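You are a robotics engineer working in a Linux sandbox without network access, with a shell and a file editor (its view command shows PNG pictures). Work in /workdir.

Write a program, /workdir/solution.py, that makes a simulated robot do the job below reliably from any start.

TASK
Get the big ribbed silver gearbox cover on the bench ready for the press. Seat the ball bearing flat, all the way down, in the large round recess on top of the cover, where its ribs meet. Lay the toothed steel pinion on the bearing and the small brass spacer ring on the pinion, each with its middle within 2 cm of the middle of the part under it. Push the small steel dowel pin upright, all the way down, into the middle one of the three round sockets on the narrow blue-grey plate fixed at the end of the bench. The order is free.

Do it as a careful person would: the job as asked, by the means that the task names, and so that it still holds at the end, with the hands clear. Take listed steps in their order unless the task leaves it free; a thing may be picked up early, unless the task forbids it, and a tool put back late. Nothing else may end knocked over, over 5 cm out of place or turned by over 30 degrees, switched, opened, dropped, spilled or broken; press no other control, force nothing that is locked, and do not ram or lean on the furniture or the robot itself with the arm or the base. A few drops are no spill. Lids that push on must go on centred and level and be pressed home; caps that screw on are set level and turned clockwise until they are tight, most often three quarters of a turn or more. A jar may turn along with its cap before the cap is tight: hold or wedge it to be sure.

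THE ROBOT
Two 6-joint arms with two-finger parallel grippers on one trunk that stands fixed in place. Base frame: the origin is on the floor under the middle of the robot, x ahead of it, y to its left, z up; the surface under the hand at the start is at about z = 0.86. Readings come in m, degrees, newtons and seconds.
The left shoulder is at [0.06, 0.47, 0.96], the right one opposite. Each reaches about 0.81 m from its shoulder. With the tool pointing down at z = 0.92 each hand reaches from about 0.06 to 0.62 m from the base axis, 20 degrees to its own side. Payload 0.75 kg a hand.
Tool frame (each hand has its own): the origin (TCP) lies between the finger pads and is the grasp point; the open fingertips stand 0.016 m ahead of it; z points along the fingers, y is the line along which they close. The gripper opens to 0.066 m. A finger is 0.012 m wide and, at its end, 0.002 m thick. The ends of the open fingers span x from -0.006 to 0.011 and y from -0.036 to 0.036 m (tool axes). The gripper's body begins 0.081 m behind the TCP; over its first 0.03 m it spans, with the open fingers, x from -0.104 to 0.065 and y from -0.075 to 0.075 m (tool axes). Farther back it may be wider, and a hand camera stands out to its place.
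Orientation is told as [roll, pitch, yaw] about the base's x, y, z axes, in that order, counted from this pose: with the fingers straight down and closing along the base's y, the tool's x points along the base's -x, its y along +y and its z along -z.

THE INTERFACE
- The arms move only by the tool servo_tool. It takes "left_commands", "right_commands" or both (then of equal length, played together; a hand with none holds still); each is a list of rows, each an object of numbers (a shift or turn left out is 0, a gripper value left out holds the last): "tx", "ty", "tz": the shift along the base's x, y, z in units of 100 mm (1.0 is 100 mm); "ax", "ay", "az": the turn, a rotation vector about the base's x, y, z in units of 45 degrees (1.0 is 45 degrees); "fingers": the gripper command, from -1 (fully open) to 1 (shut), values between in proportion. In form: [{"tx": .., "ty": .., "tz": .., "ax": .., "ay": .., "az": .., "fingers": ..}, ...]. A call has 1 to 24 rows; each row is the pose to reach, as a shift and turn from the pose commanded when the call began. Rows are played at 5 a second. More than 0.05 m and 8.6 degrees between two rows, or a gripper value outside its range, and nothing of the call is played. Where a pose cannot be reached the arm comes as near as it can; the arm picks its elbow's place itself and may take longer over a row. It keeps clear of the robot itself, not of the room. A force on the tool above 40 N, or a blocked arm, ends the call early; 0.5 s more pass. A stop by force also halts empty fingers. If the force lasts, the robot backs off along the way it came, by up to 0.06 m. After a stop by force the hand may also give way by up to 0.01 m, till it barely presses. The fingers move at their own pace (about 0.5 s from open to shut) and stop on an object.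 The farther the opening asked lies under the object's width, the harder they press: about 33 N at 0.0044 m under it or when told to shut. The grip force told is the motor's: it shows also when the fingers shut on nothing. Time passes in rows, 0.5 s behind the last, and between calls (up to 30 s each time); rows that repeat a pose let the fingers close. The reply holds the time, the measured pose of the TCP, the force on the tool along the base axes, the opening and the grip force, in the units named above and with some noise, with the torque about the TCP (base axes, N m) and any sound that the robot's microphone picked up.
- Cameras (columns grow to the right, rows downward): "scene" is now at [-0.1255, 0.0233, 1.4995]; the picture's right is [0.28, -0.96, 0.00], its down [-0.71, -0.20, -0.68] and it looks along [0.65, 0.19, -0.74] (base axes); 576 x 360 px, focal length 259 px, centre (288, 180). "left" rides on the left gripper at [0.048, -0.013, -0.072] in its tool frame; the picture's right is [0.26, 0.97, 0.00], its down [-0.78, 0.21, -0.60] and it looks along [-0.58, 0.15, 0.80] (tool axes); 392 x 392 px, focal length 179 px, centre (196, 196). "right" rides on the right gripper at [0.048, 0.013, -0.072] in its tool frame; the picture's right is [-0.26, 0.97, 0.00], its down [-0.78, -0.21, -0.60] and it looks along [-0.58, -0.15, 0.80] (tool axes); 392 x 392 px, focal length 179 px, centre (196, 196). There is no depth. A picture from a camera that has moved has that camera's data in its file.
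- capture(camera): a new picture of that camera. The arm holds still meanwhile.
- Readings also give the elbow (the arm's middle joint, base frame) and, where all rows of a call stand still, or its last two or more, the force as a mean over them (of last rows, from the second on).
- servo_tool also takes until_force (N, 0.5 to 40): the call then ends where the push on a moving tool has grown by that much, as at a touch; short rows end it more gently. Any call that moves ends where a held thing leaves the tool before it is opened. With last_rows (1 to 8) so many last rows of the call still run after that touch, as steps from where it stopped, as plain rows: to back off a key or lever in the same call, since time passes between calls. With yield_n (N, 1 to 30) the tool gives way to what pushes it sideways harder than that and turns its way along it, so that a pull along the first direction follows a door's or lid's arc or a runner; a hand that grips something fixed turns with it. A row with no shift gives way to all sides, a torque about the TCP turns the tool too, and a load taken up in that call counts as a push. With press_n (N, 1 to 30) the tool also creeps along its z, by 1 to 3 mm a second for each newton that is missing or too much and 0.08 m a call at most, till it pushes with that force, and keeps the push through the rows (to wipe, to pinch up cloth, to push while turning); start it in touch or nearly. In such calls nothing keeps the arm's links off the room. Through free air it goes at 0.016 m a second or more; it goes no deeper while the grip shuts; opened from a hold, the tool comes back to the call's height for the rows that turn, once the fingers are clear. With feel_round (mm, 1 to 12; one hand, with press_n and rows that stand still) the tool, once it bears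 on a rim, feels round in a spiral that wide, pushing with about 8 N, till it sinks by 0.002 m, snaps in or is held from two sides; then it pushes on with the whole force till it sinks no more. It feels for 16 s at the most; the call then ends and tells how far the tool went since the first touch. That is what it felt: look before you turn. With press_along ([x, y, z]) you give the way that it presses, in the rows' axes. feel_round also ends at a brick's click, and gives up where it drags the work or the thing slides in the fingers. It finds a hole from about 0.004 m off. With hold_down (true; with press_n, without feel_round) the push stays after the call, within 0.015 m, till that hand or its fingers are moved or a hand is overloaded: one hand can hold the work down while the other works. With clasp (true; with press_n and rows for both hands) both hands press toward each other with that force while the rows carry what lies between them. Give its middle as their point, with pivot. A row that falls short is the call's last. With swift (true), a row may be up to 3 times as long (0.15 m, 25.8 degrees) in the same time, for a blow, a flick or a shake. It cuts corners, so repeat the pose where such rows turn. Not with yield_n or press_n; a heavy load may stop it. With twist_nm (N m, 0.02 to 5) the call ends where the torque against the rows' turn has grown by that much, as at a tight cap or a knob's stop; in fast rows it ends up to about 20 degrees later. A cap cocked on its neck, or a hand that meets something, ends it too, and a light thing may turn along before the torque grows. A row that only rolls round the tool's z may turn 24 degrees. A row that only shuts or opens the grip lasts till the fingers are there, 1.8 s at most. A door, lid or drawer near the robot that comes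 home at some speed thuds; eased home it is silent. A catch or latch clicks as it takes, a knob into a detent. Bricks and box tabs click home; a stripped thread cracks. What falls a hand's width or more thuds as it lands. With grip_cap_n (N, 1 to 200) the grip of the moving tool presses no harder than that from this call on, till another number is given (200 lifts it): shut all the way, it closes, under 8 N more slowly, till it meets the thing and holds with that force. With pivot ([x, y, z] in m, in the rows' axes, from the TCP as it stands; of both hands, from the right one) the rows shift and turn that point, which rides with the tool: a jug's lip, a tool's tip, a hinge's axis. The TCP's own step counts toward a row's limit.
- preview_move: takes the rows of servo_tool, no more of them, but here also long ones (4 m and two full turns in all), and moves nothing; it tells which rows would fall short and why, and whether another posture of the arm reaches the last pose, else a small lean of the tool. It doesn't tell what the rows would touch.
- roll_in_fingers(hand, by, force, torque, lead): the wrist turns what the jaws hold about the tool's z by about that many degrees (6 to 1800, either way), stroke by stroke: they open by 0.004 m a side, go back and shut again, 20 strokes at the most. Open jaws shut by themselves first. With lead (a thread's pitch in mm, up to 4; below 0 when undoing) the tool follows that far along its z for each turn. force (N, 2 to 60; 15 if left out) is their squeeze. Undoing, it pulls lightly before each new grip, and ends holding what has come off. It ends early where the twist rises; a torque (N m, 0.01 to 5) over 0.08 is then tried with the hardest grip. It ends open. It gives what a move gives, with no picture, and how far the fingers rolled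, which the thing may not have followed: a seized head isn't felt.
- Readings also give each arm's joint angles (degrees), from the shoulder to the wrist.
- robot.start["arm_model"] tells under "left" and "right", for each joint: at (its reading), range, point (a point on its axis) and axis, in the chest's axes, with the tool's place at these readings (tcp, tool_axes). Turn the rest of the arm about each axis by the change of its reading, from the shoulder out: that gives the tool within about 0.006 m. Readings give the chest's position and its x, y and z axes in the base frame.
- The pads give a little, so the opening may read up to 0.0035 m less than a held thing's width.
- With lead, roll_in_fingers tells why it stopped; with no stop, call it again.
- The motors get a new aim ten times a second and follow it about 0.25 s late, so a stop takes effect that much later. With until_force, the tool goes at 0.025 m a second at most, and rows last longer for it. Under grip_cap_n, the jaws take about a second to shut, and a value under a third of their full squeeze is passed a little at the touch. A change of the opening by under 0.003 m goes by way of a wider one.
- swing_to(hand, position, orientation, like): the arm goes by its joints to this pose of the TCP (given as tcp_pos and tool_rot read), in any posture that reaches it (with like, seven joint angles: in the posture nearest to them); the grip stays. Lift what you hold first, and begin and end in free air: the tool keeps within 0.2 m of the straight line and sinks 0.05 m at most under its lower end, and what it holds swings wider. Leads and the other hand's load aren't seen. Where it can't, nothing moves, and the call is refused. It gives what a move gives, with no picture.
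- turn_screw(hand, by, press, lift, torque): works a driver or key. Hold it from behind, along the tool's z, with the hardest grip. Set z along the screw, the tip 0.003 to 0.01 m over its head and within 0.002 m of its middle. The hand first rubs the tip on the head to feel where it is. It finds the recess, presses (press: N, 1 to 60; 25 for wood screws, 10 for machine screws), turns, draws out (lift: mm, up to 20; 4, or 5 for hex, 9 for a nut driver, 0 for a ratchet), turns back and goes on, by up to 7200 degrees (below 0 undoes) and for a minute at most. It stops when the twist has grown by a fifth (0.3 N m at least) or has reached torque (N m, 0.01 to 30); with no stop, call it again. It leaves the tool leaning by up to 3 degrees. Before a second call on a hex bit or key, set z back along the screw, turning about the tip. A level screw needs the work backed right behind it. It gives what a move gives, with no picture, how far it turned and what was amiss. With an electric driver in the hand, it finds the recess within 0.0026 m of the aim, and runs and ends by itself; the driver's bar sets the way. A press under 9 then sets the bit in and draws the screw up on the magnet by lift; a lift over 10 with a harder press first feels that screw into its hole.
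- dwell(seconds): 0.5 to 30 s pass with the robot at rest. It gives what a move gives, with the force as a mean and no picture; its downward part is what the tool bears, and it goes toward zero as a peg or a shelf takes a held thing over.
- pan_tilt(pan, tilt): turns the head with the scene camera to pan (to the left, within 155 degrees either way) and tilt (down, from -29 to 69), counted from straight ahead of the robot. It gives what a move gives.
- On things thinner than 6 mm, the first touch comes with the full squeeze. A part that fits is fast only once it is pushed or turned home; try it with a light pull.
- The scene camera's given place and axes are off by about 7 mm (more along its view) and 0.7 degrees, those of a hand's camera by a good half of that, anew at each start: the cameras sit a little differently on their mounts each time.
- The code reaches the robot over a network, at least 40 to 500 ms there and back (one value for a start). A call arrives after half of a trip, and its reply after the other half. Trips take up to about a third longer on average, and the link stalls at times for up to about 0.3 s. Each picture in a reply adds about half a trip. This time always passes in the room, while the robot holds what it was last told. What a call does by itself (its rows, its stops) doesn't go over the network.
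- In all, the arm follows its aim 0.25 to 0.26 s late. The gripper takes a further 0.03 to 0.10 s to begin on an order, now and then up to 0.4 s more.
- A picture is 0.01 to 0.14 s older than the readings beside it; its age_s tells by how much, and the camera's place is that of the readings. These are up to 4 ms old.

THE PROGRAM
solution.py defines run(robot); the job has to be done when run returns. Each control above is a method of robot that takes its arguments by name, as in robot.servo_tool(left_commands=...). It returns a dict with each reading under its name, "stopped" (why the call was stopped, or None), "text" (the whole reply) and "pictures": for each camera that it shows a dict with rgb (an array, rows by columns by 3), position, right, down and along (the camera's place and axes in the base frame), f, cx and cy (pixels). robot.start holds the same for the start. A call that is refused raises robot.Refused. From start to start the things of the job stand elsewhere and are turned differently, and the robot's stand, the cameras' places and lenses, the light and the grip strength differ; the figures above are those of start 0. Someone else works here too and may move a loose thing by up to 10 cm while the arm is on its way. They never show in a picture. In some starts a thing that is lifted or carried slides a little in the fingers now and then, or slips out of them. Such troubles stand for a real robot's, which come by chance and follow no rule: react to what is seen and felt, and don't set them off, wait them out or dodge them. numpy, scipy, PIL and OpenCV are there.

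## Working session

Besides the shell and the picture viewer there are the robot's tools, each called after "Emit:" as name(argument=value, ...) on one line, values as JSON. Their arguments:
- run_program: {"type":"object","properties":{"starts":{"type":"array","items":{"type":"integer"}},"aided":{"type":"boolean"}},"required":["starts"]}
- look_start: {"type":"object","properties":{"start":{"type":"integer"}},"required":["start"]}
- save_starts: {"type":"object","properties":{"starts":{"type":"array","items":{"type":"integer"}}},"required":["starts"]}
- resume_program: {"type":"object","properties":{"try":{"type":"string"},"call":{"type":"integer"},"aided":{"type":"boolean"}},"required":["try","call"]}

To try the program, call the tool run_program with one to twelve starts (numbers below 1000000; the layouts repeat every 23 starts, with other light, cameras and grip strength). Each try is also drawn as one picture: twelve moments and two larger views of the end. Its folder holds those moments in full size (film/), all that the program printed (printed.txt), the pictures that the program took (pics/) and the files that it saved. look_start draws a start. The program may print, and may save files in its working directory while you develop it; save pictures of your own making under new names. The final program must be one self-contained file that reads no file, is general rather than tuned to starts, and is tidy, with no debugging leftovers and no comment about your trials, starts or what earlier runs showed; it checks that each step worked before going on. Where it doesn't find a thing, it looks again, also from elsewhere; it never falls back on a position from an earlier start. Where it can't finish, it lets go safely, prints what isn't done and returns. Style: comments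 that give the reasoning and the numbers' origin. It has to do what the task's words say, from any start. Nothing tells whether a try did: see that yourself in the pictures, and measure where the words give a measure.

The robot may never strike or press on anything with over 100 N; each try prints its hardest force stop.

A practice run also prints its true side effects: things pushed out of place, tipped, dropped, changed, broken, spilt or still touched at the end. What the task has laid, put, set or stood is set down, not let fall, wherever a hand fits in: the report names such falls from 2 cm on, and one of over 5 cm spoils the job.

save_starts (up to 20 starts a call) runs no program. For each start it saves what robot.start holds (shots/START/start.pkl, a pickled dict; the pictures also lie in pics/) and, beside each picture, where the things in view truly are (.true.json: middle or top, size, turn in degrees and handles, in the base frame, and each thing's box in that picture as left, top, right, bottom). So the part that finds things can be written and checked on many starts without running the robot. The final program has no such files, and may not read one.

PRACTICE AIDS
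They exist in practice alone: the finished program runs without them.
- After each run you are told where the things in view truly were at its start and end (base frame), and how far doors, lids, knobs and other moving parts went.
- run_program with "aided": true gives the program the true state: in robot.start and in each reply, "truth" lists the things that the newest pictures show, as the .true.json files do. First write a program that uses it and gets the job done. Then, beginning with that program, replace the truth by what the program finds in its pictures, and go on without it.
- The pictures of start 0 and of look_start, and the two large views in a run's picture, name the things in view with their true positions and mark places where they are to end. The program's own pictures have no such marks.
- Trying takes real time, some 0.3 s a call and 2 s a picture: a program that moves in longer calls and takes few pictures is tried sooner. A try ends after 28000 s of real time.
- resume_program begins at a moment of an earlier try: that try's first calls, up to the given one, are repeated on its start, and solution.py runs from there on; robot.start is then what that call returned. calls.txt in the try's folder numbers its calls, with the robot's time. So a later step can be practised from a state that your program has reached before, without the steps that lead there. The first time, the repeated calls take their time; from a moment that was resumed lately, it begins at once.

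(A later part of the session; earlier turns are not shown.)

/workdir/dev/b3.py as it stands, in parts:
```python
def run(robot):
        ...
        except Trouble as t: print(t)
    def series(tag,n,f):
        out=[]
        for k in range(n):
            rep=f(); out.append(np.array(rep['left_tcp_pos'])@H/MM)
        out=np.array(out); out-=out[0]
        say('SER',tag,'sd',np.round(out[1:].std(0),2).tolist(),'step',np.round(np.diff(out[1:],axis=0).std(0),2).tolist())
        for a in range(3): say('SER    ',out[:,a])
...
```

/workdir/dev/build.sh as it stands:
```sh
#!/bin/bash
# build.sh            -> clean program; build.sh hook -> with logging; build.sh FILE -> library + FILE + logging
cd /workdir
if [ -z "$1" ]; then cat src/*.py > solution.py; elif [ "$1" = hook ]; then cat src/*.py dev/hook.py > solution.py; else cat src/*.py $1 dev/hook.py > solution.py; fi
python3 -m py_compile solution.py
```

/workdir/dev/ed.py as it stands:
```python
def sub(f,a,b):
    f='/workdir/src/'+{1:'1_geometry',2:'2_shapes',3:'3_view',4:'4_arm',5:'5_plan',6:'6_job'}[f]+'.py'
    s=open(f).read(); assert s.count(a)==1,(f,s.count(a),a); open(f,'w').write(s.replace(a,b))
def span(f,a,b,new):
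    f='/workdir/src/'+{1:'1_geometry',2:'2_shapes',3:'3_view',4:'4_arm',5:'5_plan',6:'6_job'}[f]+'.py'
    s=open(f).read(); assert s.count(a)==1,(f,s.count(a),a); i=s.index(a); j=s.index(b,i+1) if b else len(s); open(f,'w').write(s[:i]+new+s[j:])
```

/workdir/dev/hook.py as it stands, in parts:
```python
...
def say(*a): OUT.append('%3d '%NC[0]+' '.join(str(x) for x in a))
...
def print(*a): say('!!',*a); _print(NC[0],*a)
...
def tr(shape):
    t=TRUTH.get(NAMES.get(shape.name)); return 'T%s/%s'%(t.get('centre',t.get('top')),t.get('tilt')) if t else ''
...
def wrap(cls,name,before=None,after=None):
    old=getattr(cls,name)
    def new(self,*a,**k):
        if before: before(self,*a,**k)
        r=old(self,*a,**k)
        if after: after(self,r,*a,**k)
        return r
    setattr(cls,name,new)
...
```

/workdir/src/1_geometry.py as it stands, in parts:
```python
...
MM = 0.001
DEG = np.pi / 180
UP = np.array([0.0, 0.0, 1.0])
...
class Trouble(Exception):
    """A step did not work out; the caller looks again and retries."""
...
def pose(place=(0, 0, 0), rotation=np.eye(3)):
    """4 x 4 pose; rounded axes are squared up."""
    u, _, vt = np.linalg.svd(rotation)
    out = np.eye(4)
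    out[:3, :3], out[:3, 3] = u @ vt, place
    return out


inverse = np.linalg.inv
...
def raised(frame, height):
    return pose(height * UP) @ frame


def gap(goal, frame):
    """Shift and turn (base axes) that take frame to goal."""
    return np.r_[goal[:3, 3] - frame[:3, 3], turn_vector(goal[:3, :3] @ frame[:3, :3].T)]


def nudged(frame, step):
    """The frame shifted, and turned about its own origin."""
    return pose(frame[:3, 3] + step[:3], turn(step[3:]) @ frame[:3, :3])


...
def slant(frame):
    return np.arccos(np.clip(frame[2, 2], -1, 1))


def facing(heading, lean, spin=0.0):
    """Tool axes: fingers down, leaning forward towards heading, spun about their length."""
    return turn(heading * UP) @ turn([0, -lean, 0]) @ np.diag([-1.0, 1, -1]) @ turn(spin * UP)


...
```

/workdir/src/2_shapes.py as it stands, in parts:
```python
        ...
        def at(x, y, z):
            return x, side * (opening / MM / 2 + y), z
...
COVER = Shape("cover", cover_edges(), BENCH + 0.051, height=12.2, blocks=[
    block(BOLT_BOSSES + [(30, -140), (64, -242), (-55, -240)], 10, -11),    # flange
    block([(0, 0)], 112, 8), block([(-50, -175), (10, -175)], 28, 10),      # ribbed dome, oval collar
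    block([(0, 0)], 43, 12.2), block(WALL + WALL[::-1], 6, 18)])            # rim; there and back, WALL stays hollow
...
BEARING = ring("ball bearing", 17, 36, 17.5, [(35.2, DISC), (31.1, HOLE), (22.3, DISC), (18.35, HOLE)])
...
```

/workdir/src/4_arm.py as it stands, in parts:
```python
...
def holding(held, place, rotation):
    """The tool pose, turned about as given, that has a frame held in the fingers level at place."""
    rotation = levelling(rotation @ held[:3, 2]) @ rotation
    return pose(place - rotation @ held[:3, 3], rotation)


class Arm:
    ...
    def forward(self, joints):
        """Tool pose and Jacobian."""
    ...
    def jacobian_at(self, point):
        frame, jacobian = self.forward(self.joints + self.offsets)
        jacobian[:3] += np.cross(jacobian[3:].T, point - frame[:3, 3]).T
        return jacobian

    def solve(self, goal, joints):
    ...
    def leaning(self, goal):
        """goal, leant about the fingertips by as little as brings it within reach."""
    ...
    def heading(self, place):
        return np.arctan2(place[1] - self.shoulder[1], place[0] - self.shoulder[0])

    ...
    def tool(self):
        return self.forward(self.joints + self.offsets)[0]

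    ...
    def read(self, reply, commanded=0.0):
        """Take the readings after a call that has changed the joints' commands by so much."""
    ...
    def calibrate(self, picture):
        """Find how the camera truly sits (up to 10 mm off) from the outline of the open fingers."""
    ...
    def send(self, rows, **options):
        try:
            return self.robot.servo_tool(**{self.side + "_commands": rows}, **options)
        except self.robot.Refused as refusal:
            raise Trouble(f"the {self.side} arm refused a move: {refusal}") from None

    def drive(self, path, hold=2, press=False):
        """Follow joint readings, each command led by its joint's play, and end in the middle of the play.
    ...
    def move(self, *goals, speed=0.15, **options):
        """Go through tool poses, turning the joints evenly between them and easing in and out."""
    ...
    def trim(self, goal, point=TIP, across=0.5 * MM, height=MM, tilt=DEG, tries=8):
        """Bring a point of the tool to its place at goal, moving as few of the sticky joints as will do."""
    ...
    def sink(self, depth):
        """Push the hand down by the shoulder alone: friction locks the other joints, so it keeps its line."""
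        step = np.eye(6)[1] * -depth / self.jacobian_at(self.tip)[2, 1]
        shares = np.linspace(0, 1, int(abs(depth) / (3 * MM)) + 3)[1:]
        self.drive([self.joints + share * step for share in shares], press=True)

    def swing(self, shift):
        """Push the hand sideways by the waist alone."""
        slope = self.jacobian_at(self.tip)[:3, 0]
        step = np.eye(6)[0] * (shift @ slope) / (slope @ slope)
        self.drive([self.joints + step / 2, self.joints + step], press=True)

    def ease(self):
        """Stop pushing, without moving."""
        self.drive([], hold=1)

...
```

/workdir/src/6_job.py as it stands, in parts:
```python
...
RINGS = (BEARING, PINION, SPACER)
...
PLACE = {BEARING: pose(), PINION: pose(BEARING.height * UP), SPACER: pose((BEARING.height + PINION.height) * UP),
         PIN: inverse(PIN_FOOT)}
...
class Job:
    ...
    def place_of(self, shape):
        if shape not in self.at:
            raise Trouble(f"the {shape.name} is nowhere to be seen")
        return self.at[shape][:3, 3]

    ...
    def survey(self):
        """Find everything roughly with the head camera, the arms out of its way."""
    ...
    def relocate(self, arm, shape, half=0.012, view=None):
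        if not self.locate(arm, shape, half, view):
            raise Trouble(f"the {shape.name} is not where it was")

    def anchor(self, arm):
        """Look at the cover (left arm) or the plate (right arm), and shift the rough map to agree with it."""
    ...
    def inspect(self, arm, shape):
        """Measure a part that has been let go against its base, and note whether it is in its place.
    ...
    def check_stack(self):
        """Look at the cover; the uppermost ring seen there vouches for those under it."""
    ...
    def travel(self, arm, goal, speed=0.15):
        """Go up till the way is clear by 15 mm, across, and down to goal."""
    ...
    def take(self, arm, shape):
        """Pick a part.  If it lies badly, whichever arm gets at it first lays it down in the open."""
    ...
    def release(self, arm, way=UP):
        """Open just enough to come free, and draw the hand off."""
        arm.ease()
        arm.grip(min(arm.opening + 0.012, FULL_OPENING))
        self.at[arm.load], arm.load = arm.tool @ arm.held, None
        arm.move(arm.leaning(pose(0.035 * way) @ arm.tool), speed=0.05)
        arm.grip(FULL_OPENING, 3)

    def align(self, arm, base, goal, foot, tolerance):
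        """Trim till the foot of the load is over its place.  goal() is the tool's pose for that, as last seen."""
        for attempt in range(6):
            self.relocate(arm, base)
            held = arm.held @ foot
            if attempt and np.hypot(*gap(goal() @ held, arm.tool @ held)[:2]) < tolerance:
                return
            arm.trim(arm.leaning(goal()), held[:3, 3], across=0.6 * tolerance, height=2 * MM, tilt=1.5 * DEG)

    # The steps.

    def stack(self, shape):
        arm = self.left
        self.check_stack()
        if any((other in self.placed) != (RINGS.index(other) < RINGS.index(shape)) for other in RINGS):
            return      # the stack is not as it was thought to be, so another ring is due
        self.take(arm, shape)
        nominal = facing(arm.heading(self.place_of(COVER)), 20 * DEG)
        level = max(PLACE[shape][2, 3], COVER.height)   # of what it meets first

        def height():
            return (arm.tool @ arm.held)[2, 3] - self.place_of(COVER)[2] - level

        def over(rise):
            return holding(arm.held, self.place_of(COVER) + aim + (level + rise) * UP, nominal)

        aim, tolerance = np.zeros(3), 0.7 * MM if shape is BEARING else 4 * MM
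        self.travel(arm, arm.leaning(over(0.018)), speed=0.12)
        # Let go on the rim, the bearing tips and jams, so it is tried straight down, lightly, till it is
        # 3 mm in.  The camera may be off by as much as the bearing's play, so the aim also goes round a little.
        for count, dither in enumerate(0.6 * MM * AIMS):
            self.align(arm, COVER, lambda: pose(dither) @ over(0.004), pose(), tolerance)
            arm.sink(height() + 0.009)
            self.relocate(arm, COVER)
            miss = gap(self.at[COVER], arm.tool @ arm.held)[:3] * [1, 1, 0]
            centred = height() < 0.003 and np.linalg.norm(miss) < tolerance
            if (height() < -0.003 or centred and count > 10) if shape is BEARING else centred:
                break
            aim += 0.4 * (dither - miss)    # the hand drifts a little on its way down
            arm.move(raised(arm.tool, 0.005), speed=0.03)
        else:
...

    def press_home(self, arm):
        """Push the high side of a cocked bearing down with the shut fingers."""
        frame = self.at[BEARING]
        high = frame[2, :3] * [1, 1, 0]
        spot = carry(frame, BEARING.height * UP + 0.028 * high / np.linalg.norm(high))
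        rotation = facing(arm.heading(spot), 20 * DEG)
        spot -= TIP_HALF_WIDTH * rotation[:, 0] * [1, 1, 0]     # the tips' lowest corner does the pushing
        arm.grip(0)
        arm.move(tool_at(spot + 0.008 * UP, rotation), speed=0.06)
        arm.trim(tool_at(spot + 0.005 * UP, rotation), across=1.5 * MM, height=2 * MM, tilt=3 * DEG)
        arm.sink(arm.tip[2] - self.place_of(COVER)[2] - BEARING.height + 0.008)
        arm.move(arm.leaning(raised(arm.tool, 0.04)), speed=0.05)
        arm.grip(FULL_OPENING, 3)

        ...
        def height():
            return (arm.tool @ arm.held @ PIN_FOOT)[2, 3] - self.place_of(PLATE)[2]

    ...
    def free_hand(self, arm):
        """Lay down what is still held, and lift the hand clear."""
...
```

```bash
cd /workdir; for s in 0 5; do echo == $s; grep 'SER' runs/027_start$s/trace.txt | cut -c8-120; done
```

```text
== 0
 dwell sd [0.11, 0.03, 0.08] step [0.05, 0.04, 0.05]
     [ 0.  -0.2 -0.3 -0.3 -0.4 -0.5]
     [ 0.  -0.  -0.  -0.  -0.1 -0.1]
     [0.  0.  0.  0.  0.1 0.2]
 noop1 sd [0.05, 0.04, 0.19] step [0.04, 0.05, 0.04]
     [ 0.   0.   0.   0.  -0.  -0.  -0.  -0.  -0.  -0.1]
     [0.  0.  0.  0.1 0.1 0.1 0.1 0.1 0.1 0. ]
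     [0.  0.1 0.2 0.2 0.3 0.3 0.4 0.5 0.6 0.7]
 noop12 sd [0.11, 0.09, 0.75] step [0.1, 0.09, 0.13]
     [ 0.   0.  -0.2 -0.3 -0.4 -0.4 -0.3 -0.3 -0.3 -0.3]
     [ 0.  -0.1 -0.2 -0.3 -0.2 -0.2 -0.4 -0.4 -0.4 -0.3]
     [0.  0.3 0.6 0.9 1.1 1.4 1.9 2.2 2.4 2.4]
 shoulder sd [0.57, 0.29, 1.1] step [0.87, 0.52, 1.77]
     [ 0.   1.1 -0.1 -0.1  0.6 -0.3 -0.6  0.7  0.   1. ]
     [0.  0.9 1.2 1.  0.9 0.8 1.4 0.7 1.7 1.1]
     [0.  2.7 3.5 0.8 1.8 3.9 3.1 2.6 0.6 3.2]
 uni sd [0.74, 0.71, 1.28] step [1.02, 1.24, 2.23]
     [0.  0.7 0.2 0.6 1.1 2.3 1.8 0.9 2.3 0.5]
     [ 0.  -0.7 -1.2  0.5 -0.9 -0.6 -2.1 -0.2 -0.3 -1.2]
     [ 0.  -0.8 -3.8 -3.  -2.7 -1.4 -0.8 -3.9 -0.4 -3. ]
 uni+elbow sd [0.74, 0.62, 0.68] step [1.19, 0.84, 0.74]
     [ 0.   0.  -0.2  0.2 -1.3 -0.  -0.9 -2.2 -0.1 -0.4]
     [ 0.  -0.9 -0.5 -0.4  0.7  0.2 -0.2 -0.5 -1.6  0. ]
     [ 0.   0.  -0.1 -1.1 -1.9 -1.1 -2.2 -1.3 -1.3 -0.9]
== 5
 dwell sd [0.05, 0.07, 0.37] step [0.04, 0.06, 0.11]
     [0.  0.1 0.1 0.2 0.2 0.2]
     [0.  0.  0.  0.1 0.1 0.2]
     [0.  0.4 0.8 1.1 1.2 1.5]
 noop1 sd [0.08, 0.05, 0.29] step [0.07, 0.04, 0.03]
     [0.  0.  0.2 0.3 0.3 0.3 0.3 0.3 0.2 0.2]
     [0.  0.  0.1 0.1 0.1 0.1 0.1 0.1 0.1 0.1]
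     [0.  0.1 0.2 0.3 0.4 0.5 0.6 0.7 0.9 1. ]
 noop12 sd [0.06, 0.07, 0.39] step [0.03, 0.04, 0.11]
     [ 0.   0.   0.   0.  -0.  -0.  -0.  -0.  -0.1 -0.1]
     [ 0.  -0.1 -0.1  0.   0.1  0.1  0.1  0.1  0.   0. ]
     [0.  0.3 0.6 0.8 0.7 0.9 1.1 1.2 1.4 1.6]
 shoulder sd [0.36, 0.22, 1.0] step [0.56, 0.38, 1.68]
     [0.  0.4 1.2 0.9 0.7 0.1 1.  0.5 1.3 1.1]
     [ 0.   0.5 -0.3  0.   0.3 -0.3  0.1  0.1 -0.1  0. ]
     [ 0.   1.6 -0.5  0.1  2.2 -0.2  1.  -0.7  0.1  1.7]
 uni sd [0.62, 0.5, 1.15] step [0.74, 0.73, 1.33]
     [ 0.  -1.  -0.2 -0.   1.2  0.2 -0.9 -0.6 -0.4  0.1]
     [ 0.  -0.3  0.7  0.2  0.8 -0.4  0.4  0.   0.3  1.3]
     [ 0.  -3.  -1.5 -1.   0.6 -0.1 -0.7 -3.  -1.2 -0.4]
 uni+elbow sd [0.42, 0.56, 0.71] step [0.6, 0.85, 0.56]
     [0.  0.6 1.8 1.4 1.3 1.2 0.3 1.  1.2 1.3]
     [0.  1.6 1.  0.2 1.6 1.7 2.2 0.8 1.3 1.1]
     [ 0.  -0.4 -0.1 -1.  -1.6 -1.4 -2.4 -1.7 -1.9 -1.9]
```

```bash
cd /workdir; python3 - <<'E'
s=open('dev/b3.py').read(); s=s[:s.index("    def series")]
s+='''    goal=holding(arm.held,j.place_of(COVER)+(COVER.height+.02)*UP,nominal)
    sh=np.eye(6)[1]
    def lead(path):
        base=arm.solve(arm.command,arm.joints); f0=arm.forward(base)[0]
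        st=[gap(arm.forward(base+sh*q*DEG)[0],f0) for q in path]
        rep=arm.send([dict(zip(("tx","ty","tz","ax","ay","az"),(s/np.repeat([.1,45*DEG],3)).tolist())) for s in st])
        arm.command=nudged(arm.command,st[-1]); arm.read(rep,sh*path[-1]*DEG)
    V={'sink':lambda:arm.sink(.006),'ramp':lambda:lead(np.r_[.3,.6,np.linspace(.8,1.85,22)]),'c1.1':lambda:lead(np.r_[.3,.6,.9,np.linspace(1,1.3,21)]),'c.8':lambda:lead(np.r_[.3,.6,[.8]*22])}
    out={k:[] for k in V}
    for rep in range(7):
        for k,f in V.items():
            arm.move(goal,speed=.03); arm.trim(goal,arm.held[:3,3],across=.5*MM,height=2*MM,tilt=1.5*DEG,tries=2)
            a=(arm.tool@arm.held)[:3,3]; f(); out[k].append(((arm.tool@arm.held)[:3,3]-a)@H/MM)
    for k,o in out.items():
        o=np.array(o); say('SER',k,np.round(o.mean(0),2).tolist(),np.round(o.std(0),2).tolist())
        for a in range(3): say('SER    ',o[:,a])
'''
open('dev/b4.py','w').write(s)
E
dev/build.sh dev/b4.py
```

```text
(no output)
```

Emit:
run_program(starts=[4,5], aided=true)

```text
start 4: the program ran to its end; ended at 321 s after 125 calls; force stops 0; side effects: bearing is still touched; picture: runs/028_start4/film.png
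truly, at the start (base frame, m): ball bearing middle [0.338, 0.128, 0.868], turned -37.0 degrees; cover bearing seat top [0.57, 0.22, 0.911], turned -44.0 degrees; steel pinion middle [0.328, 0.323, 0.871], turned 11.0 degrees; twelve millimetre brass spacer middle [0.368, 0.006, 0.866], turned -16.0 degrees; dowel pin middle [0.445, -0.06, 0.866], turned -90.0 degrees; middle dowel socket top [0.63, -0.15, 0.868], turned -90.0 degrees; gearbox cover middle [0.575, 0.171, 0.895], turned -90.0 degrees; sponge middle [0.45, 0.55, 0.876]; upper bench drawer middle [0.439, 0.147, 0.713], slid to 0.0 (shut 0.0, open 0.38)
truly, at the end (base frame, m): ball bearing middle [0.57, 0.219, 0.95], turned -14.0 degrees; cover bearing seat top [0.57, 0.22, 0.911], turned -44.0 degrees; steel pinion middle [0.328, 0.323, 0.871], turned 11.0 degrees; twelve millimetre brass spacer middle [0.368, 0.006, 0.866], turned -16.0 degrees; dowel pin middle [0.445, -0.06, 0.866], turned -90.0 degrees; middle dowel socket top [0.63, -0.15, 0.868], turned -90.0 degrees; gearbox cover middle [0.575, 0.171, 0.895], turned -90.0 degrees; upper bench drawer middle [0.439, 0.147, 0.713], slid to 0.0 (shut 0.0, open 0.38); sponge middle [0.45, 0.55, 0.876]; lower bench drawer middle [0.439, 0.147, 0.556], slid to 0.0 (shut 0.0, open 0.38); gauge plunger middle [0.75, 0.58, 1.006], slid to -0.0 (shut 0.0, open 0.035)
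truly, parts that move: upper bench drawer slides from 0 (shut) to 380 (open) mm: 0 at the start, 0 to 0 on the way, 0 at the end; gauge plunger slides from 0 (shut) to 35 (open) mm: -0 at the start, -0 to -0 on the way, -0 at the end; lower bench drawer slides from 0 (shut) to 380 (open) mm: 0 at the start, 0 to 0 on the way, 0 at the end
calls 125 t 321 cpu 25

start 5: the program ran to its end; ended at 322 s after 124 calls; force stops 0; side effects: bearing is still touched; picture: runs/028_start5/film.png
truly, at the start (base frame, m): ball bearing middle [0.28, 0.171, 0.868], turned 82.0 degrees; cover bearing seat top [0.57, 0.22, 0.911], turned -44.0 degrees; steel pinion middle [0.322, 0.277, 0.871], turned -49.0 degrees; twelve millimetre brass spacer middle [0.318, -0.048, 0.866], turned 48.0 degrees; dowel pin middle [0.445, -0.06, 0.866], turned -90.0 degrees; middle dowel socket top [0.63, -0.15, 0.868], turned -90.0 degrees; gearbox cover middle [0.575, 0.171, 0.895], turned -90.0 degrees; upper bench drawer middle [0.439, 0.147, 0.713], slid to 0.0 (shut 0.0, open 0.38)
truly, at the end (base frame, m): ball bearing middle [0.569, 0.219, 0.953], turned 111.0 degrees; cover bearing seat top [0.57, 0.22, 0.911], turned -44.0 degrees; steel pinion middle [0.322, 0.277, 0.871], turned -49.0 degrees; twelve millimetre brass spacer middle [0.318, -0.048, 0.866], turned 48.0 degrees; dowel pin middle [0.445, -0.06, 0.866], turned -90.0 degrees; middle dowel socket top [0.63, -0.15, 0.868], turned -90.0 degrees; gearbox cover middle [0.575, 0.171, 0.895], turned -90.0 degrees; upper bench drawer middle [0.439, 0.147, 0.713], slid to 0.0 (shut 0.0, open 0.38); sponge middle [0.45, 0.55, 0.876]; gauge plunger middle [0.75, 0.58, 1.006], slid to -0.0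 (shut 0.0, open 0.035); lower bench drawer middle [0.439, 0.147, 0.556], slid to 0.0 (shut 0.0, open 0.38)
truly, parts that move: upper bench drawer slides from 0 (shut) to 380 (open) mm: 0 at the start, 0 to 0 on the way, 0 at the end; gauge plunger slides from 0 (shut) to 35 (open) mm: -0 at the start, -0 to -0 on the way, -0 at the end; lower bench drawer slides from 0 (shut) to 380 (open) mm: 0 at the start, 0 to 0 on the way, 0 at the end
calls 124 t 322 cpu 24
```

```bash
cd /workdir; for s in 4 5; do echo == $s; grep 'SER' runs/028_start$s/trace.txt | cut -c8-120; done
```

```text
== 4
 sink [-0.14, -0.25, -6.14] [1.09, 0.45, 2.15]
     [-0.1 -1.2  1.2 -1.  -0.2  1.7 -1.3]
     [-0.4 -1.3  0.  -0.3  0.2 -0.1  0. ]
     [-8.2 -6.4 -7.8 -7.2 -2.1 -3.7 -7.6]
 ramp [-0.33, 0.06, -3.54] [0.97, 0.33, 1.49]
     [ 0.1 -2.  -1.5  0.   1.   0.2 -0.2]
     [ 0.5 -0.2 -0.4  0.4  0.   0.3 -0.2]
     [-2.1 -4.2 -3.8 -2.5 -3.3 -2.1 -6.7]
 c1.1 [-0.46, 0.2, -2.8] [0.84, 0.41, 1.23]
     [ 0.3 -0.1 -0.6 -2.4  0.  -0.3 -0.1]
     [ 0.1  0.2  0.   0.3 -0.2 -0.2  1.1]
     [-0.6 -4.7 -2.5 -2.4 -2.9 -2.4 -4.1]
 c.8 [-0.17, 0.11, -0.53] [0.6, 0.38, 0.88]
     [ 0.2  0.1 -1.2 -0.7  0.8  0.  -0.4]
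     [ 0.2 -0.2  0.2  0.8  0.1  0.2 -0.5]
     [-0.1 -1.  -0.1 -0.9  1.2 -1.2 -1.6]
== 5
 sink [0.3, 0.31, -3.17] [0.59, 0.51, 2.15]
     [-0.4  0.6  1.5  0.1 -0.  -0.1  0.4]
     [ 0.3  0.8 -0.  -0.4  0.6  1.  -0.2]
     [-6.6 -2.  -4.9 -5.1 -0.7 -2.  -0.9]
 ramp [0.08, 0.07, -2.11] [0.88, 0.46, 1.48]
     [-1.5  0.5  0.4 -0.4 -0.6  0.9  1.2]
     [ 0.3 -0.9  0.6  0.5 -0.1 -0.2  0.2]
     [-1.7 -2.7  0.3 -1.8 -2.8 -1.2 -4.9]
 c1.1 [-0.2, 0.0, -1.24] [0.5, 0.42, 1.01]
     [-0.8 -0.7  0.3 -0.4  0.3 -0.6  0.5]
     [-0.7 -0.2 -0.   0.3  0.3 -0.4  0.6]
     [-3.  -2.5 -0.3 -0.3 -0.5 -1.1 -0.9]
 c.8 [0.07, -0.21, -0.14] [0.6, 0.35, 0.52]
     [-1.   0.4 -0.1  0.1  0.3 -0.3  1.1]
     [ 0.2 -0.9 -0.2 -0.  -0.4  0.  -0.2]
     [-1.3  0.2  0.2  0.1  0.2 -0.5  0.1]
```

```bash
cd /workdir; python3 - <<'E'
s=open('dev/b3.py').read(); s=s[:s.index("    def series")]
s+='''    def height(): return (arm.tool@arm.held)[2,3]-j.place_of(COVER)[2]-COVER.height
    def state():
        e=arm.tool@arm.held; m=e[:3,3]-j.place_of(COVER); return np.r_[(m@H)[:2],height()]/MM
    def wiggle(depth,radius,period):
        J=arm.jacobian_at((arm.tool@arm.held)[:3,3]); S=H.T@J[:3]; k=np.arange(1,23); r=radius*np.minimum(1,np.minimum(k,22-k)/3)
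        path=np.tile(arm.joints,(22,1)); path[:,1]+=-depth/S[2,1]*k/22; path[:,0]+=r*np.sin(2*np.pi*k/period)/S[1,0]; path[:,4]+=r*np.cos(2*np.pi*k/period)/S[0,4]
        arm.drive(path,press=True)
    for rep in range(4):
      for radius,period in((.5,5),(1.2,7),(2,7)):
        j.align(arm, COVER, lambda: holding(arm.held,j.place_of(COVER)+(COVER.height+.003)*UP,nominal), pose(), 1.0*MM)
        out=[state()]; p0=arm.held.copy(); depth=height()+.001
        for k in range(4):
            wiggle(depth,radius*MM,period); out.append(state()); depth=.002
            if height()<-.0015: break
        j.relocate(arm,COVER); out.append(state())
        say('SER',radius,'IN ' if height()<-.0015 else 'out',*out,'piv',gap(arm.held,p0)[3:5]/DEG,tr(COVER)[1:-6])
        arm.move(raised(arm.tool,0.005-height()),speed=0.03)
'''
open('dev/b5.py','w').write(s)
E
dev/build.sh dev/b5.py
```

```text
(no output)
```

Emit:
run_program(starts=[4,5], aided=true)

```text
start 4: the program ran to its end; ended at 332 s after 146 calls; force stops 0; side effects: bearing is still touched; picture: runs/029_start4/film.png
truly, at the start (base frame, m): ball bearing middle [0.338, 0.128, 0.868], turned -37.0 degrees; cover bearing seat top [0.57, 0.22, 0.911], turned -44.0 degrees; steel pinion middle [0.328, 0.323, 0.871], turned 11.0 degrees; twelve millimetre brass spacer middle [0.368, 0.006, 0.866], turned -16.0 degrees; dowel pin middle [0.445, -0.06, 0.866], turned -90.0 degrees; middle dowel socket top [0.63, -0.15, 0.868], turned -90.0 degrees; gearbox cover middle [0.575, 0.171, 0.895], turned -90.0 degrees; sponge middle [0.45, 0.55, 0.876]; upper bench drawer middle [0.439, 0.147, 0.713], slid to 0.0 (shut 0.0, open 0.38)
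truly, at the end (base frame, m): ball bearing middle [0.569, 0.221, 0.938], turned -17.0 degrees; cover bearing seat top [0.57, 0.22, 0.911], turned -44.0 degrees; steel pinion middle [0.328, 0.323, 0.871], turned 11.0 degrees; twelve millimetre brass spacer middle [0.368, 0.006, 0.866], turned -16.0 degrees; dowel pin middle [0.445, -0.06, 0.866], turned -90.0 degrees; middle dowel socket top [0.63, -0.15, 0.868], turned -90.0 degrees; gearbox cover middle [0.575, 0.171, 0.895], turned -90.0 degrees; upper bench drawer middle [0.439, 0.147, 0.713], slid to 0.0 (shut 0.0, open 0.38); sponge middle [0.45, 0.55, 0.876]; lower bench drawer middle [0.439, 0.147, 0.556], slid to 0.0 (shut 0.0, open 0.38); gauge plunger middle [0.75, 0.58, 1.006], slid to -0.0 (shut 0.0, open 0.035)
truly, parts that move: upper bench drawer slides from 0 (shut) to 380 (open) mm: 0 at the start, 0 to 0 on the way, 0 at the end; gauge plunger slides from 0 (shut) to 35 (open) mm: -0 at the start, -0 to -0 on the way, -0 at the end; lower bench drawer slides from 0 (shut) to 380 (open) mm: 0 at the start, 0 to 0 on the way, 0 at the end
12 the ball bearing is not where it was
calls 146 t 332 cpu 35

start 5: the program ran to its end; ended at 390 s after 157 calls; force stops 0; side effects: bearing is still touched; picture: runs/029_start5/film.png
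truly, at the start (base frame, m): ball bearing middle [0.28, 0.171, 0.868], turned 82.0 degrees; cover bearing seat top [0.57, 0.22, 0.911], turned -44.0 degrees; steel pinion middle [0.322, 0.277, 0.871], turned -49.0 degrees; twelve millimetre brass spacer middle [0.318, -0.048, 0.866], turned 48.0 degrees; dowel pin middle [0.445, -0.06, 0.866], turned -90.0 degrees; middle dowel socket top [0.63, -0.15, 0.868], turned -90.0 degrees; gearbox cover middle [0.575, 0.171, 0.895], turned -90.0 degrees; upper bench drawer middle [0.439, 0.147, 0.713], slid to 0.0 (shut 0.0, open 0.38)
truly, at the end (base frame, m): ball bearing middle [0.572, 0.22, 0.937], turned 108.0 degrees; cover bearing seat top [0.57, 0.22, 0.911], turned -44.0 degrees; steel pinion middle [0.322, 0.277, 0.871], turned -49.0 degrees; twelve millimetre brass spacer middle [0.318, -0.048, 0.866], turned 48.0 degrees; dowel pin middle [0.445, -0.06, 0.866], turned -90.0 degrees; middle dowel socket top [0.63, -0.15, 0.868], turned -90.0 degrees; gearbox cover middle [0.575, 0.171, 0.895], turned -90.0 degrees; upper bench drawer middle [0.439, 0.147, 0.713], slid to 0.0 (shut 0.0, open 0.38); sponge middle [0.45, 0.55, 0.876]; lower bench drawer middle [0.439, 0.147, 0.556], slid to 0.0 (shut 0.0, open 0.38); gauge plunger middle [0.75, 0.58, 1.006], slid to -0.0 (shut 0.0, open 0.035)
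truly, parts that move: upper bench drawer slides from 0 (shut) to 380 (open) mm: 0 at the start, 0 to 0 on the way, 0 at the end; gauge plunger slides from 0 (shut) to 35 (open) mm: -0 at the start, -0 to -0 on the way, -0 at the end; lower bench drawer slides from 0 (shut) to 380 (open) mm: 0 at the start, 0 to 0 on the way, 0 at the end
calls 157 t 390 cpu 24
```

```bash
cd /workdir; for s in 4 5; do echo == $s; grep 'SER' runs/029_start$s/trace.txt | sed -E 's/ +/ /g; s/\[ /[/g' | cut -c8-190 | sort -s -k1,1n; done
```

```text
== 4
 0.5 IN [0.7 -0.1 3.4] [0.4 -0.3 0. ] [0.3 -0.4 -3.8] [0.2 -0.5 -4. ] piv [0.2 -0.9] [0.57, 0.22, 0.911
 0.5 out [0.4 -0.1 3.3] [-1. -0.5 -0.1] [-1.6 -0.5 -0.2] [-2. -0.8 -0.3] [-2.5 -0.8 -0.2] [-2.8 -1. -0.2] piv [0.6 0.7] [0.57, 0.22, 0.911
 0.5 IN [-0.8 0.2 3.5] [-0.3 -0.4 -2.2] [-0.5 -0.2 -2.1] piv [0.1 0. ] [0.57, 0.22, 0.911
 0.5 IN [-0.4 -0.3 5. ] [-0.4 -0.1 -4.7] [-0.2 0.1 -4.8] piv [-0.3 -0.4] [0.57, 0.22, 0.911
 1.2 out [0.4 0.2 2.6] [0.2 0.6 0.2] [-0.9 1.5 -0.3] [-0.5 1.4 -0.5] [-0.4 1.1 -0.6] [-0.1 0.9 -0.3] piv [-0.4 -0.2] [0.57, 0.22, 0.911
 1.2 IN [-0.5 -0.2 3.9] [-0.7 0. -2.5] [-0.5 -0.1 -2.4] piv [0. -0.5] [0.57, 0.22, 0.911
 1.2 out [-0.5 0.4 3.1] [-0.2 0.6 0.1] [0.2 1.1 -0.7] [0.5 0.7 -1.9] [0.1 0.7 -1. ] piv [-1.4 -0.1] [0.57, 0.22, 0.911
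 1.2 IN [0.2 -0.8 2.7] [-0.1 0.1 -0.3] [0.4 0.1 -2.3] [0.6 -0.1 -2.5] piv [-0.6 -3.3] [0.57, 0.22, 0.911
 2 IN [-0.2 -0.5 3.8] [-0.6 -0.5 -1.1] [-0.5 -0.5 -3.5] [-0.4 -0.4 -3.5] piv [0.1 -0.3] [0.57, 0.22, 0.911
 2 IN [-0.4 0.4 1.7] [-2. 1.2 -0.3] [-0.3 1.1 -0.6] [-1. 0.1 -1.9] [-0.5 0.1 -1.7] piv [-0.8 -1.5] [0.57, 0.22, 0.911
 2 IN [-0.1 0.3 2.3] [-1.4 0.1 0.1] [-1.4 -0.3 -1.5] [-1.3 -0.3 -3.8] [-0.3 0. -3.6] piv [-0.4 -2.3] [0.57, 0.22, 0.911
 2 IN [-0.1 -0.1 4.9] [-0.2 0.3 -6.6] [-0.2 0.3 -6.4] piv [-0.5 0. ] [0.57, 0.22, 0.911
== 5
 0.5 IN [-0.6 -0. 1.5] [-0.7 0.3 -0. ] [-0.1 -0.1 -0.4] [-0. -0. -2.7] [-0.4 -0.2 -2.6] piv [0.1 0.1] [0.57, 0.22, 0.911
 0.5 IN [-0. 0.6 3.3] [-0.4 0. -0.9] [-0.2 -0.2 -2.3] [-0.5 -0.3 -2.1] piv [0.2 0.3] [0.57, 0.22, 0.911
 0.5 IN [-0.6 -0.5 3.6] [-0.8 0.3 0.3] [0.2 0. -1.1] [-0.3 0.3 -2.9] [-0.1 0.3 -2.9] piv [0.1 -0. ] [0.57, 0.22, 0.911
 0.5 out [0.3 0.1 3.9] [-0.1 -0.7 -0.1] [0.7 -0.8 -0.2] [1.4 -0.8 -0.4] [1.2 -0.7 -0.8] [1.3 -0.6 -1.3] piv [-0.8 -3.6] [0.57, 0.22, 0.911
 1.2 out [0.1 0.1 3.5] [-1.5 0.8 0.1] [-1.6 2.7 0. ] [-0.4 3.8 0.1] [0.2 3.5 -0.3] [0.1 3.5 -0.3] piv [-0.2 -0.4] [0.57, 0.22, 0.911
 1.2 out [-0.7 0.2 2.8] [-1.8 0.9 1.6] [-2.8 0.6 0.3] [-2.5 0.2 0.1] [-2.2 0.9 0.3] [-2.3 0.8 0.1] piv [0.1 0.1] [0.57, 0.22, 0.911
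 1.2 out [-0.1 0.1 3.9] [-0.2 -1.3 0.4] [1.5 -0.5 0.1] [3. 0.1 -0.1] [4.9 1.5 0.1] [4.7 1.3 0. ] piv [-0. -0.] [0.57, 0.22, 0.911
 1.2 IN [0.5 0.3 4.1] [-0.4 -0.1 0.1] [-0.2 0.3 -0.3] [-0.3 0.3 -1.8] [-0.1 0.2 -2. ] piv [-1.4 -2.3] [0.57, 0.22, 0.911
 2 IN [0.3 0.5 4.6] [-0.6 0.5 -0.6] [0.3 0.4 -2.2] [-0.1 0.3 -2.3] piv [0.2 0.1] [0.57, 0.22, 0.911
 2 out [0.3 -0.5 2.2] [-0.1 1.5 -0.3] [1. 1.3 -0.3] [1.2 2.9 -0.2] [1.2 1.6 -0.8] [1.7 1.9 -0.2] piv [-0.8 -1.5] [0.57, 0.22, 0.911
 2 out [-0.2 -0.3 2.7] [-0.3 -0.3 0.5] [-0.2 0.6 -0.4] [0.7 1.5 -0.2] [1.7 2.4 0.3] [1.9 2.2 0.2] piv [0. 0.] [0.57, 0.22, 0.911
 2 IN [0.3 0.6 3.5] [0.2 0.3 -0.5] [0.9 0.8 -1.9] [0.2 0.1 -1.6] piv [0.1 0.1] [0.57, 0.22, 0.911
```

```bash
cd /workdir/dev; python3 - <<'E'
from ed import *
span(4,"    def swing(self, shift):","    def ease(self):",'''    def rub(self, place, depth):
        """Sink very slowly while the load circles in on a place.

        Only waist and wrist circle, as they have the least friction.  The circles shrink from 2.5 mm,
        so that a load dragging on a rim still ends near their middle.
        """
        here = (self.tool @ self.held)[:3, 3]
        slope = self.jacobian_at(here)
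        share = np.linspace(0, 1, 23)[1:, None]
        circles = 2.5 * MM * (1 - share) * np.c_[np.cos(8 * np.pi * share), np.sin(8 * np.pi * share)]
        path = self.joints - share * np.eye(6)[1] * depth / slope[2, 1]
        path[:, [0, 4]] += ((place - here)[:2] + circles) @ inverse(slope[:2, [0, 4]]).T
        self.drive(path, press=True)

''')
span(6,"    def align(self, arm, base, goal, foot, tolerance):","    def press_home",'''    def align(self, arm, base, goal, foot, tolerance):
        """Trim till the foot of the load is over its place.  goal() is the tool's pose for that, as last seen."""
        for attempt in range(7):
            self.relocate(arm, base)
            held = arm.held @ foot
            miss = np.hypot(*gap(goal() @ held, arm.tool @ held)[:2])
            if attempt and miss < tolerance + (attempt > 3) * MM:
                return
            arm.trim(arm.leaning(goal()), held[:3, 3], across=0.6 * tolerance, height=2 * MM, tilt=1.5 * DEG)
        raise Trouble(f"the {arm.load.name} does not come to rest over its place")

    # The steps.

    def stack(self, shape):
        arm = self.left
        self.check_stack()
        if any((other in self.placed) != (RINGS.index(other) < RINGS.index(shape)) for other in RINGS):
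            return      # the stack is not as it was thought to be, so another ring is due
        self.take(arm, shape)
        self.lower(arm, shape)
        self.release(arm)
        self.inspect(arm, shape)
        for _ in range(2):  # cocked by 9 degrees or more, the bearing hangs on the rim and has to be taken again
            if shape is BEARING and shape in self.askew and slant(self.at[shape]) < 9 * DEG:
                self.press_home(arm)
                self.inspect(arm, shape)
        if shape not in self.placed:
            raise Trouble(f"the {shape.name} is not seen in its place")

    def lower(self, arm, shape):
        """Bring the ring in the fingers down onto the stack, or the bearing into the recess."""
        nominal = facing(arm.heading(self.place_of(COVER)), 20 * DEG)
        level = max(PLACE[shape][2, 3], COVER.height)   # of what it meets first

        def load():
            return inverse(self.at[COVER]) @ arm.tool @ arm.held

        def height():
            return load()[2, 3] - level

        def over(rise):
            return holding(arm.held, self.place_of(COVER) + (level + rise) * UP, nominal)

        self.travel(arm, arm.leaning(over(0.018)), speed=0.12)
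        for _ in range(10):
            self.align(arm, COVER, lambda: over(0.004), pose(), MM if shape is BEARING else 3 * MM)
            # Every move scatters the hand by as much as the bearing's play, and a firm push on the rim
            # would swing the bearing in the fingers.  So it is rubbed in, 1.5 mm (0.6 N) harder each time.
            for _ in range(4):
                if shape is BEARING and height() > -0.0015:
                    arm.rub(self.place_of(COVER), max(height(), 0) + 0.0015)
            if shape is not BEARING or height() < -0.001:
                arm.sink(height() + 0.009)
                self.relocate(arm, COVER)
                # Let go with an edge still on the rim, the bearing would tip and jam.
                highest = height() + shape.radius * np.sin(slant(load()))
                if highest < -0.0015 if shape is BEARING else height() < 0.003 and np.hypot(*load()[:2, 3]) < 0.005:
                    return
            arm.move(raised(arm.tool, 0.006 - min(height(), 0)), speed=0.03)
        raise Trouble(f"the {shape.name} does not go down into its place")

''')
E
cat > b6.py <<'E'

def run(robot):
    j=Job(robot); arm=j.left
    for a in j.arms: a.calibrate(robot.start["pictures"][a.side])
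    for k in range(5):
        try:
            j.free_hand(arm); j.survey(); j.anchor(arm); j.take(arm,BEARING)
            for n in range(6):
                c=NC[0]; j.lower(arm,BEARING); say('SER in',NC[0]-c,'calls; piv',gap(arm.held,arm.taken)[3:]/DEG,tr(BEARING),tr(COVER))
                arm.move(raised(arm.tool,.02),speed=.03)
            break
        except Trouble as t: print(t)
E
cat >> hook.py <<'E'
def _rub(a,r,place,depth): say('   rub %.1f'%(depth/MM),((a.tool@a.held)[:3,3]-place-COVER.height*UP)/MM)
wrap(Arm,'rub',after=_rub)
E
./build.sh dev/b6.py
```

```text
(no output)
```

Emit:
run_program(starts=[1,4,5], aided=true)

```text
start 1: the program ran to its end; ended at 545 s after 204 calls; force stops 0; side effects: bearing is still touched; picture: runs/030_start1/film.png
truly, at the start (base frame, m): ball bearing middle [0.322, 0.22, 0.868], turned 26.0 degrees; cover bearing seat top [0.57, 0.22, 0.911], turned -44.0 degrees; steel pinion middle [0.338, 0.368, 0.871], turned 29.0 degrees; twelve millimetre brass spacer middle [0.299, 0.039, 0.866], turned -108.0 degrees; dowel pin middle [0.445, -0.06, 0.866], turned -90.0 degrees; middle dowel socket top [0.63, -0.15, 0.868], turned -90.0 degrees; gearbox cover middle [0.575, 0.171, 0.895], turned -90.0 degrees; upper bench drawer middle [0.439, 0.147, 0.713], slid to 0.0 (shut 0.0, open 0.38); sponge middle [0.45, 0.55, 0.876]
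truly, at the end (base frame, m): ball bearing middle [0.573, 0.219, 0.946], turned 52.0 degrees; cover bearing seat top [0.57, 0.22, 0.911], turned -44.0 degrees; steel pinion middle [0.338, 0.368, 0.871], turned 29.0 degrees; twelve millimetre brass spacer middle [0.299, 0.039, 0.866], turned -108.0 degrees; dowel pin middle [0.445, -0.06, 0.866], turned -90.0 degrees; middle dowel socket top [0.63, -0.15, 0.868], turned -90.0 degrees; gearbox cover middle [0.575, 0.171, 0.895], turned -90.0 degrees; upper bench drawer middle [0.439, 0.147, 0.713], slid to 0.0 (shut 0.0, open 0.38); sponge middle [0.45, 0.55, 0.876]; lower bench drawer middle [0.439, 0.147, 0.556], slid to 0.0 (shut 0.0, open 0.38); gauge plunger middle [0.75, 0.58, 1.006], slid to -0.0 (shut 0.0, open 0.035)
truly, parts that move: upper bench drawer slides from 0 (shut) to 380 (open) mm: 0 at the start, 0 to 0 on the way, 0 at the end; gauge plunger slides from 0 (shut) to 35 (open) mm: -0 at the start, -0 to -0 on the way, -0 at the end; lower bench drawer slides from 0 (shut) to 380 (open) mm: 0 at the start, 0 to 0 on the way, 0 at the end
12 the ball bearing is not where it was
calls 204 t 544 cpu 36

start 4: the program ran to its end; ended at 274 s after 118 calls; force stops 0; side effects: bearing is still touched; picture: runs/030_start4/film.png
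truly, at the start (base frame, m): ball bearing middle [0.338, 0.128, 0.868], turned -37.0 degrees; cover bearing seat top [0.57, 0.22, 0.911], turned -44.0 degrees; steel pinion middle [0.328, 0.323, 0.871], turned 11.0 degrees; twelve millimetre brass spacer middle [0.368, 0.006, 0.866], turned -16.0 degrees; dowel pin middle [0.445, -0.06, 0.866], turned -90.0 degrees; middle dowel socket top [0.63, -0.15, 0.868], turned -90.0 degrees; gearbox cover middle [0.575, 0.171, 0.895], turned -90.0 degrees; sponge middle [0.45, 0.55, 0.876]; upper bench drawer middle [0.439, 0.147, 0.713], slid to 0.0 (shut 0.0, open 0.38)
truly, at the end (base frame, m): ball bearing middle [0.57, 0.22, 0.945], turned -14.0 degrees; cover bearing seat top [0.57, 0.22, 0.911], turned -44.0 degrees; steel pinion middle [0.328, 0.323, 0.871], turned 11.0 degrees; twelve millimetre brass spacer middle [0.368, 0.006, 0.866], turned -16.0 degrees; dowel pin middle [0.445, -0.06, 0.866], turned -90.0 degrees; middle dowel socket top [0.63, -0.15, 0.868], turned -90.0 degrees; gearbox cover middle [0.575, 0.171, 0.895], turned -90.0 degrees; upper bench drawer middle [0.439, 0.147, 0.713], slid to 0.0 (shut 0.0, open 0.38); sponge middle [0.45, 0.55, 0.876]; lower bench drawer middle [0.439, 0.147, 0.556], slid to 0.0 (shut 0.0, open 0.38); gauge plunger middle [0.75, 0.58, 1.006], slid to -0.0 (shut 0.0, open 0.035)
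truly, parts that move: upper bench drawer slides from 0 (shut) to 380 (open) mm: 0 at the start, 0 to 0 on the way, 0 at the end; gauge plunger slides from 0 (shut) to 35 (open) mm: -0 at the start, -0 to -0 on the way, -0 at the end; lower bench drawer slides from 0 (shut) to 380 (open) mm: 0 at the start, 0 to 0 on the way, 0 at the end
calls 118 t 274 cpu 22

start 5: the program ran to its end; ended at 255 s after 113 calls; force stops 0; side effects: bearing is still touched; picture: runs/030_start5/film.png
truly, at the start (base frame, m): ball bearing middle [0.28, 0.171, 0.868], turned 82.0 degrees; cover bearing seat top [0.57, 0.22, 0.911], turned -44.0 degrees; steel pinion middle [0.322, 0.277, 0.871], turned -49.0 degrees; twelve millimetre brass spacer middle [0.318, -0.048, 0.866], turned 48.0 degrees; dowel pin middle [0.445, -0.06, 0.866], turned -90.0 degrees; middle dowel socket top [0.63, -0.15, 0.868], turned -90.0 degrees; gearbox cover middle [0.575, 0.171, 0.895], turned -90.0 degrees; upper bench drawer middle [0.439, 0.147, 0.713], slid to 0.0 (shut 0.0, open 0.38)
truly, at the end (base frame, m): ball bearing middle [0.572, 0.219, 0.945], turned 111.0 degrees; cover bearing seat top [0.57, 0.22, 0.911], turned -44.0 degrees; steel pinion middle [0.322, 0.277, 0.871], turned -49.0 degrees; twelve millimetre brass spacer middle [0.318, -0.048, 0.866], turned 48.0 degrees; dowel pin middle [0.445, -0.06, 0.866], turned -90.0 degrees; middle dowel socket top [0.63, -0.15, 0.868], turned -90.0 degrees; gearbox cover middle [0.575, 0.171, 0.895], turned -90.0 degrees; upper bench drawer middle [0.439, 0.147, 0.713], slid to 0.0 (shut 0.0, open 0.38); sponge middle [0.45, 0.55, 0.876]; lower bench drawer middle [0.439, 0.147, 0.556], slid to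 0.0 (shut 0.0, open 0.38); gauge plunger middle [0.75, 0.58, 1.006], slid to -0.0 (shut 0.0, open 0.035)
truly, parts that move: upper bench drawer slides from 0 (shut) to 380 (open) mm: 0 at the start, 0 to 0 on the way, 0 at the end; gauge plunger slides from 0 (shut) to 35 (open) mm: -0 at the start, -0 to -0 on the way, -0 at the end; lower bench drawer slides from 0 (shut) to 380 (open) mm: 0 at the start, 0 to 0 on the way, 0 at the end
12 the ball bearing is not where it was
calls 113 t 254 cpu 32
```

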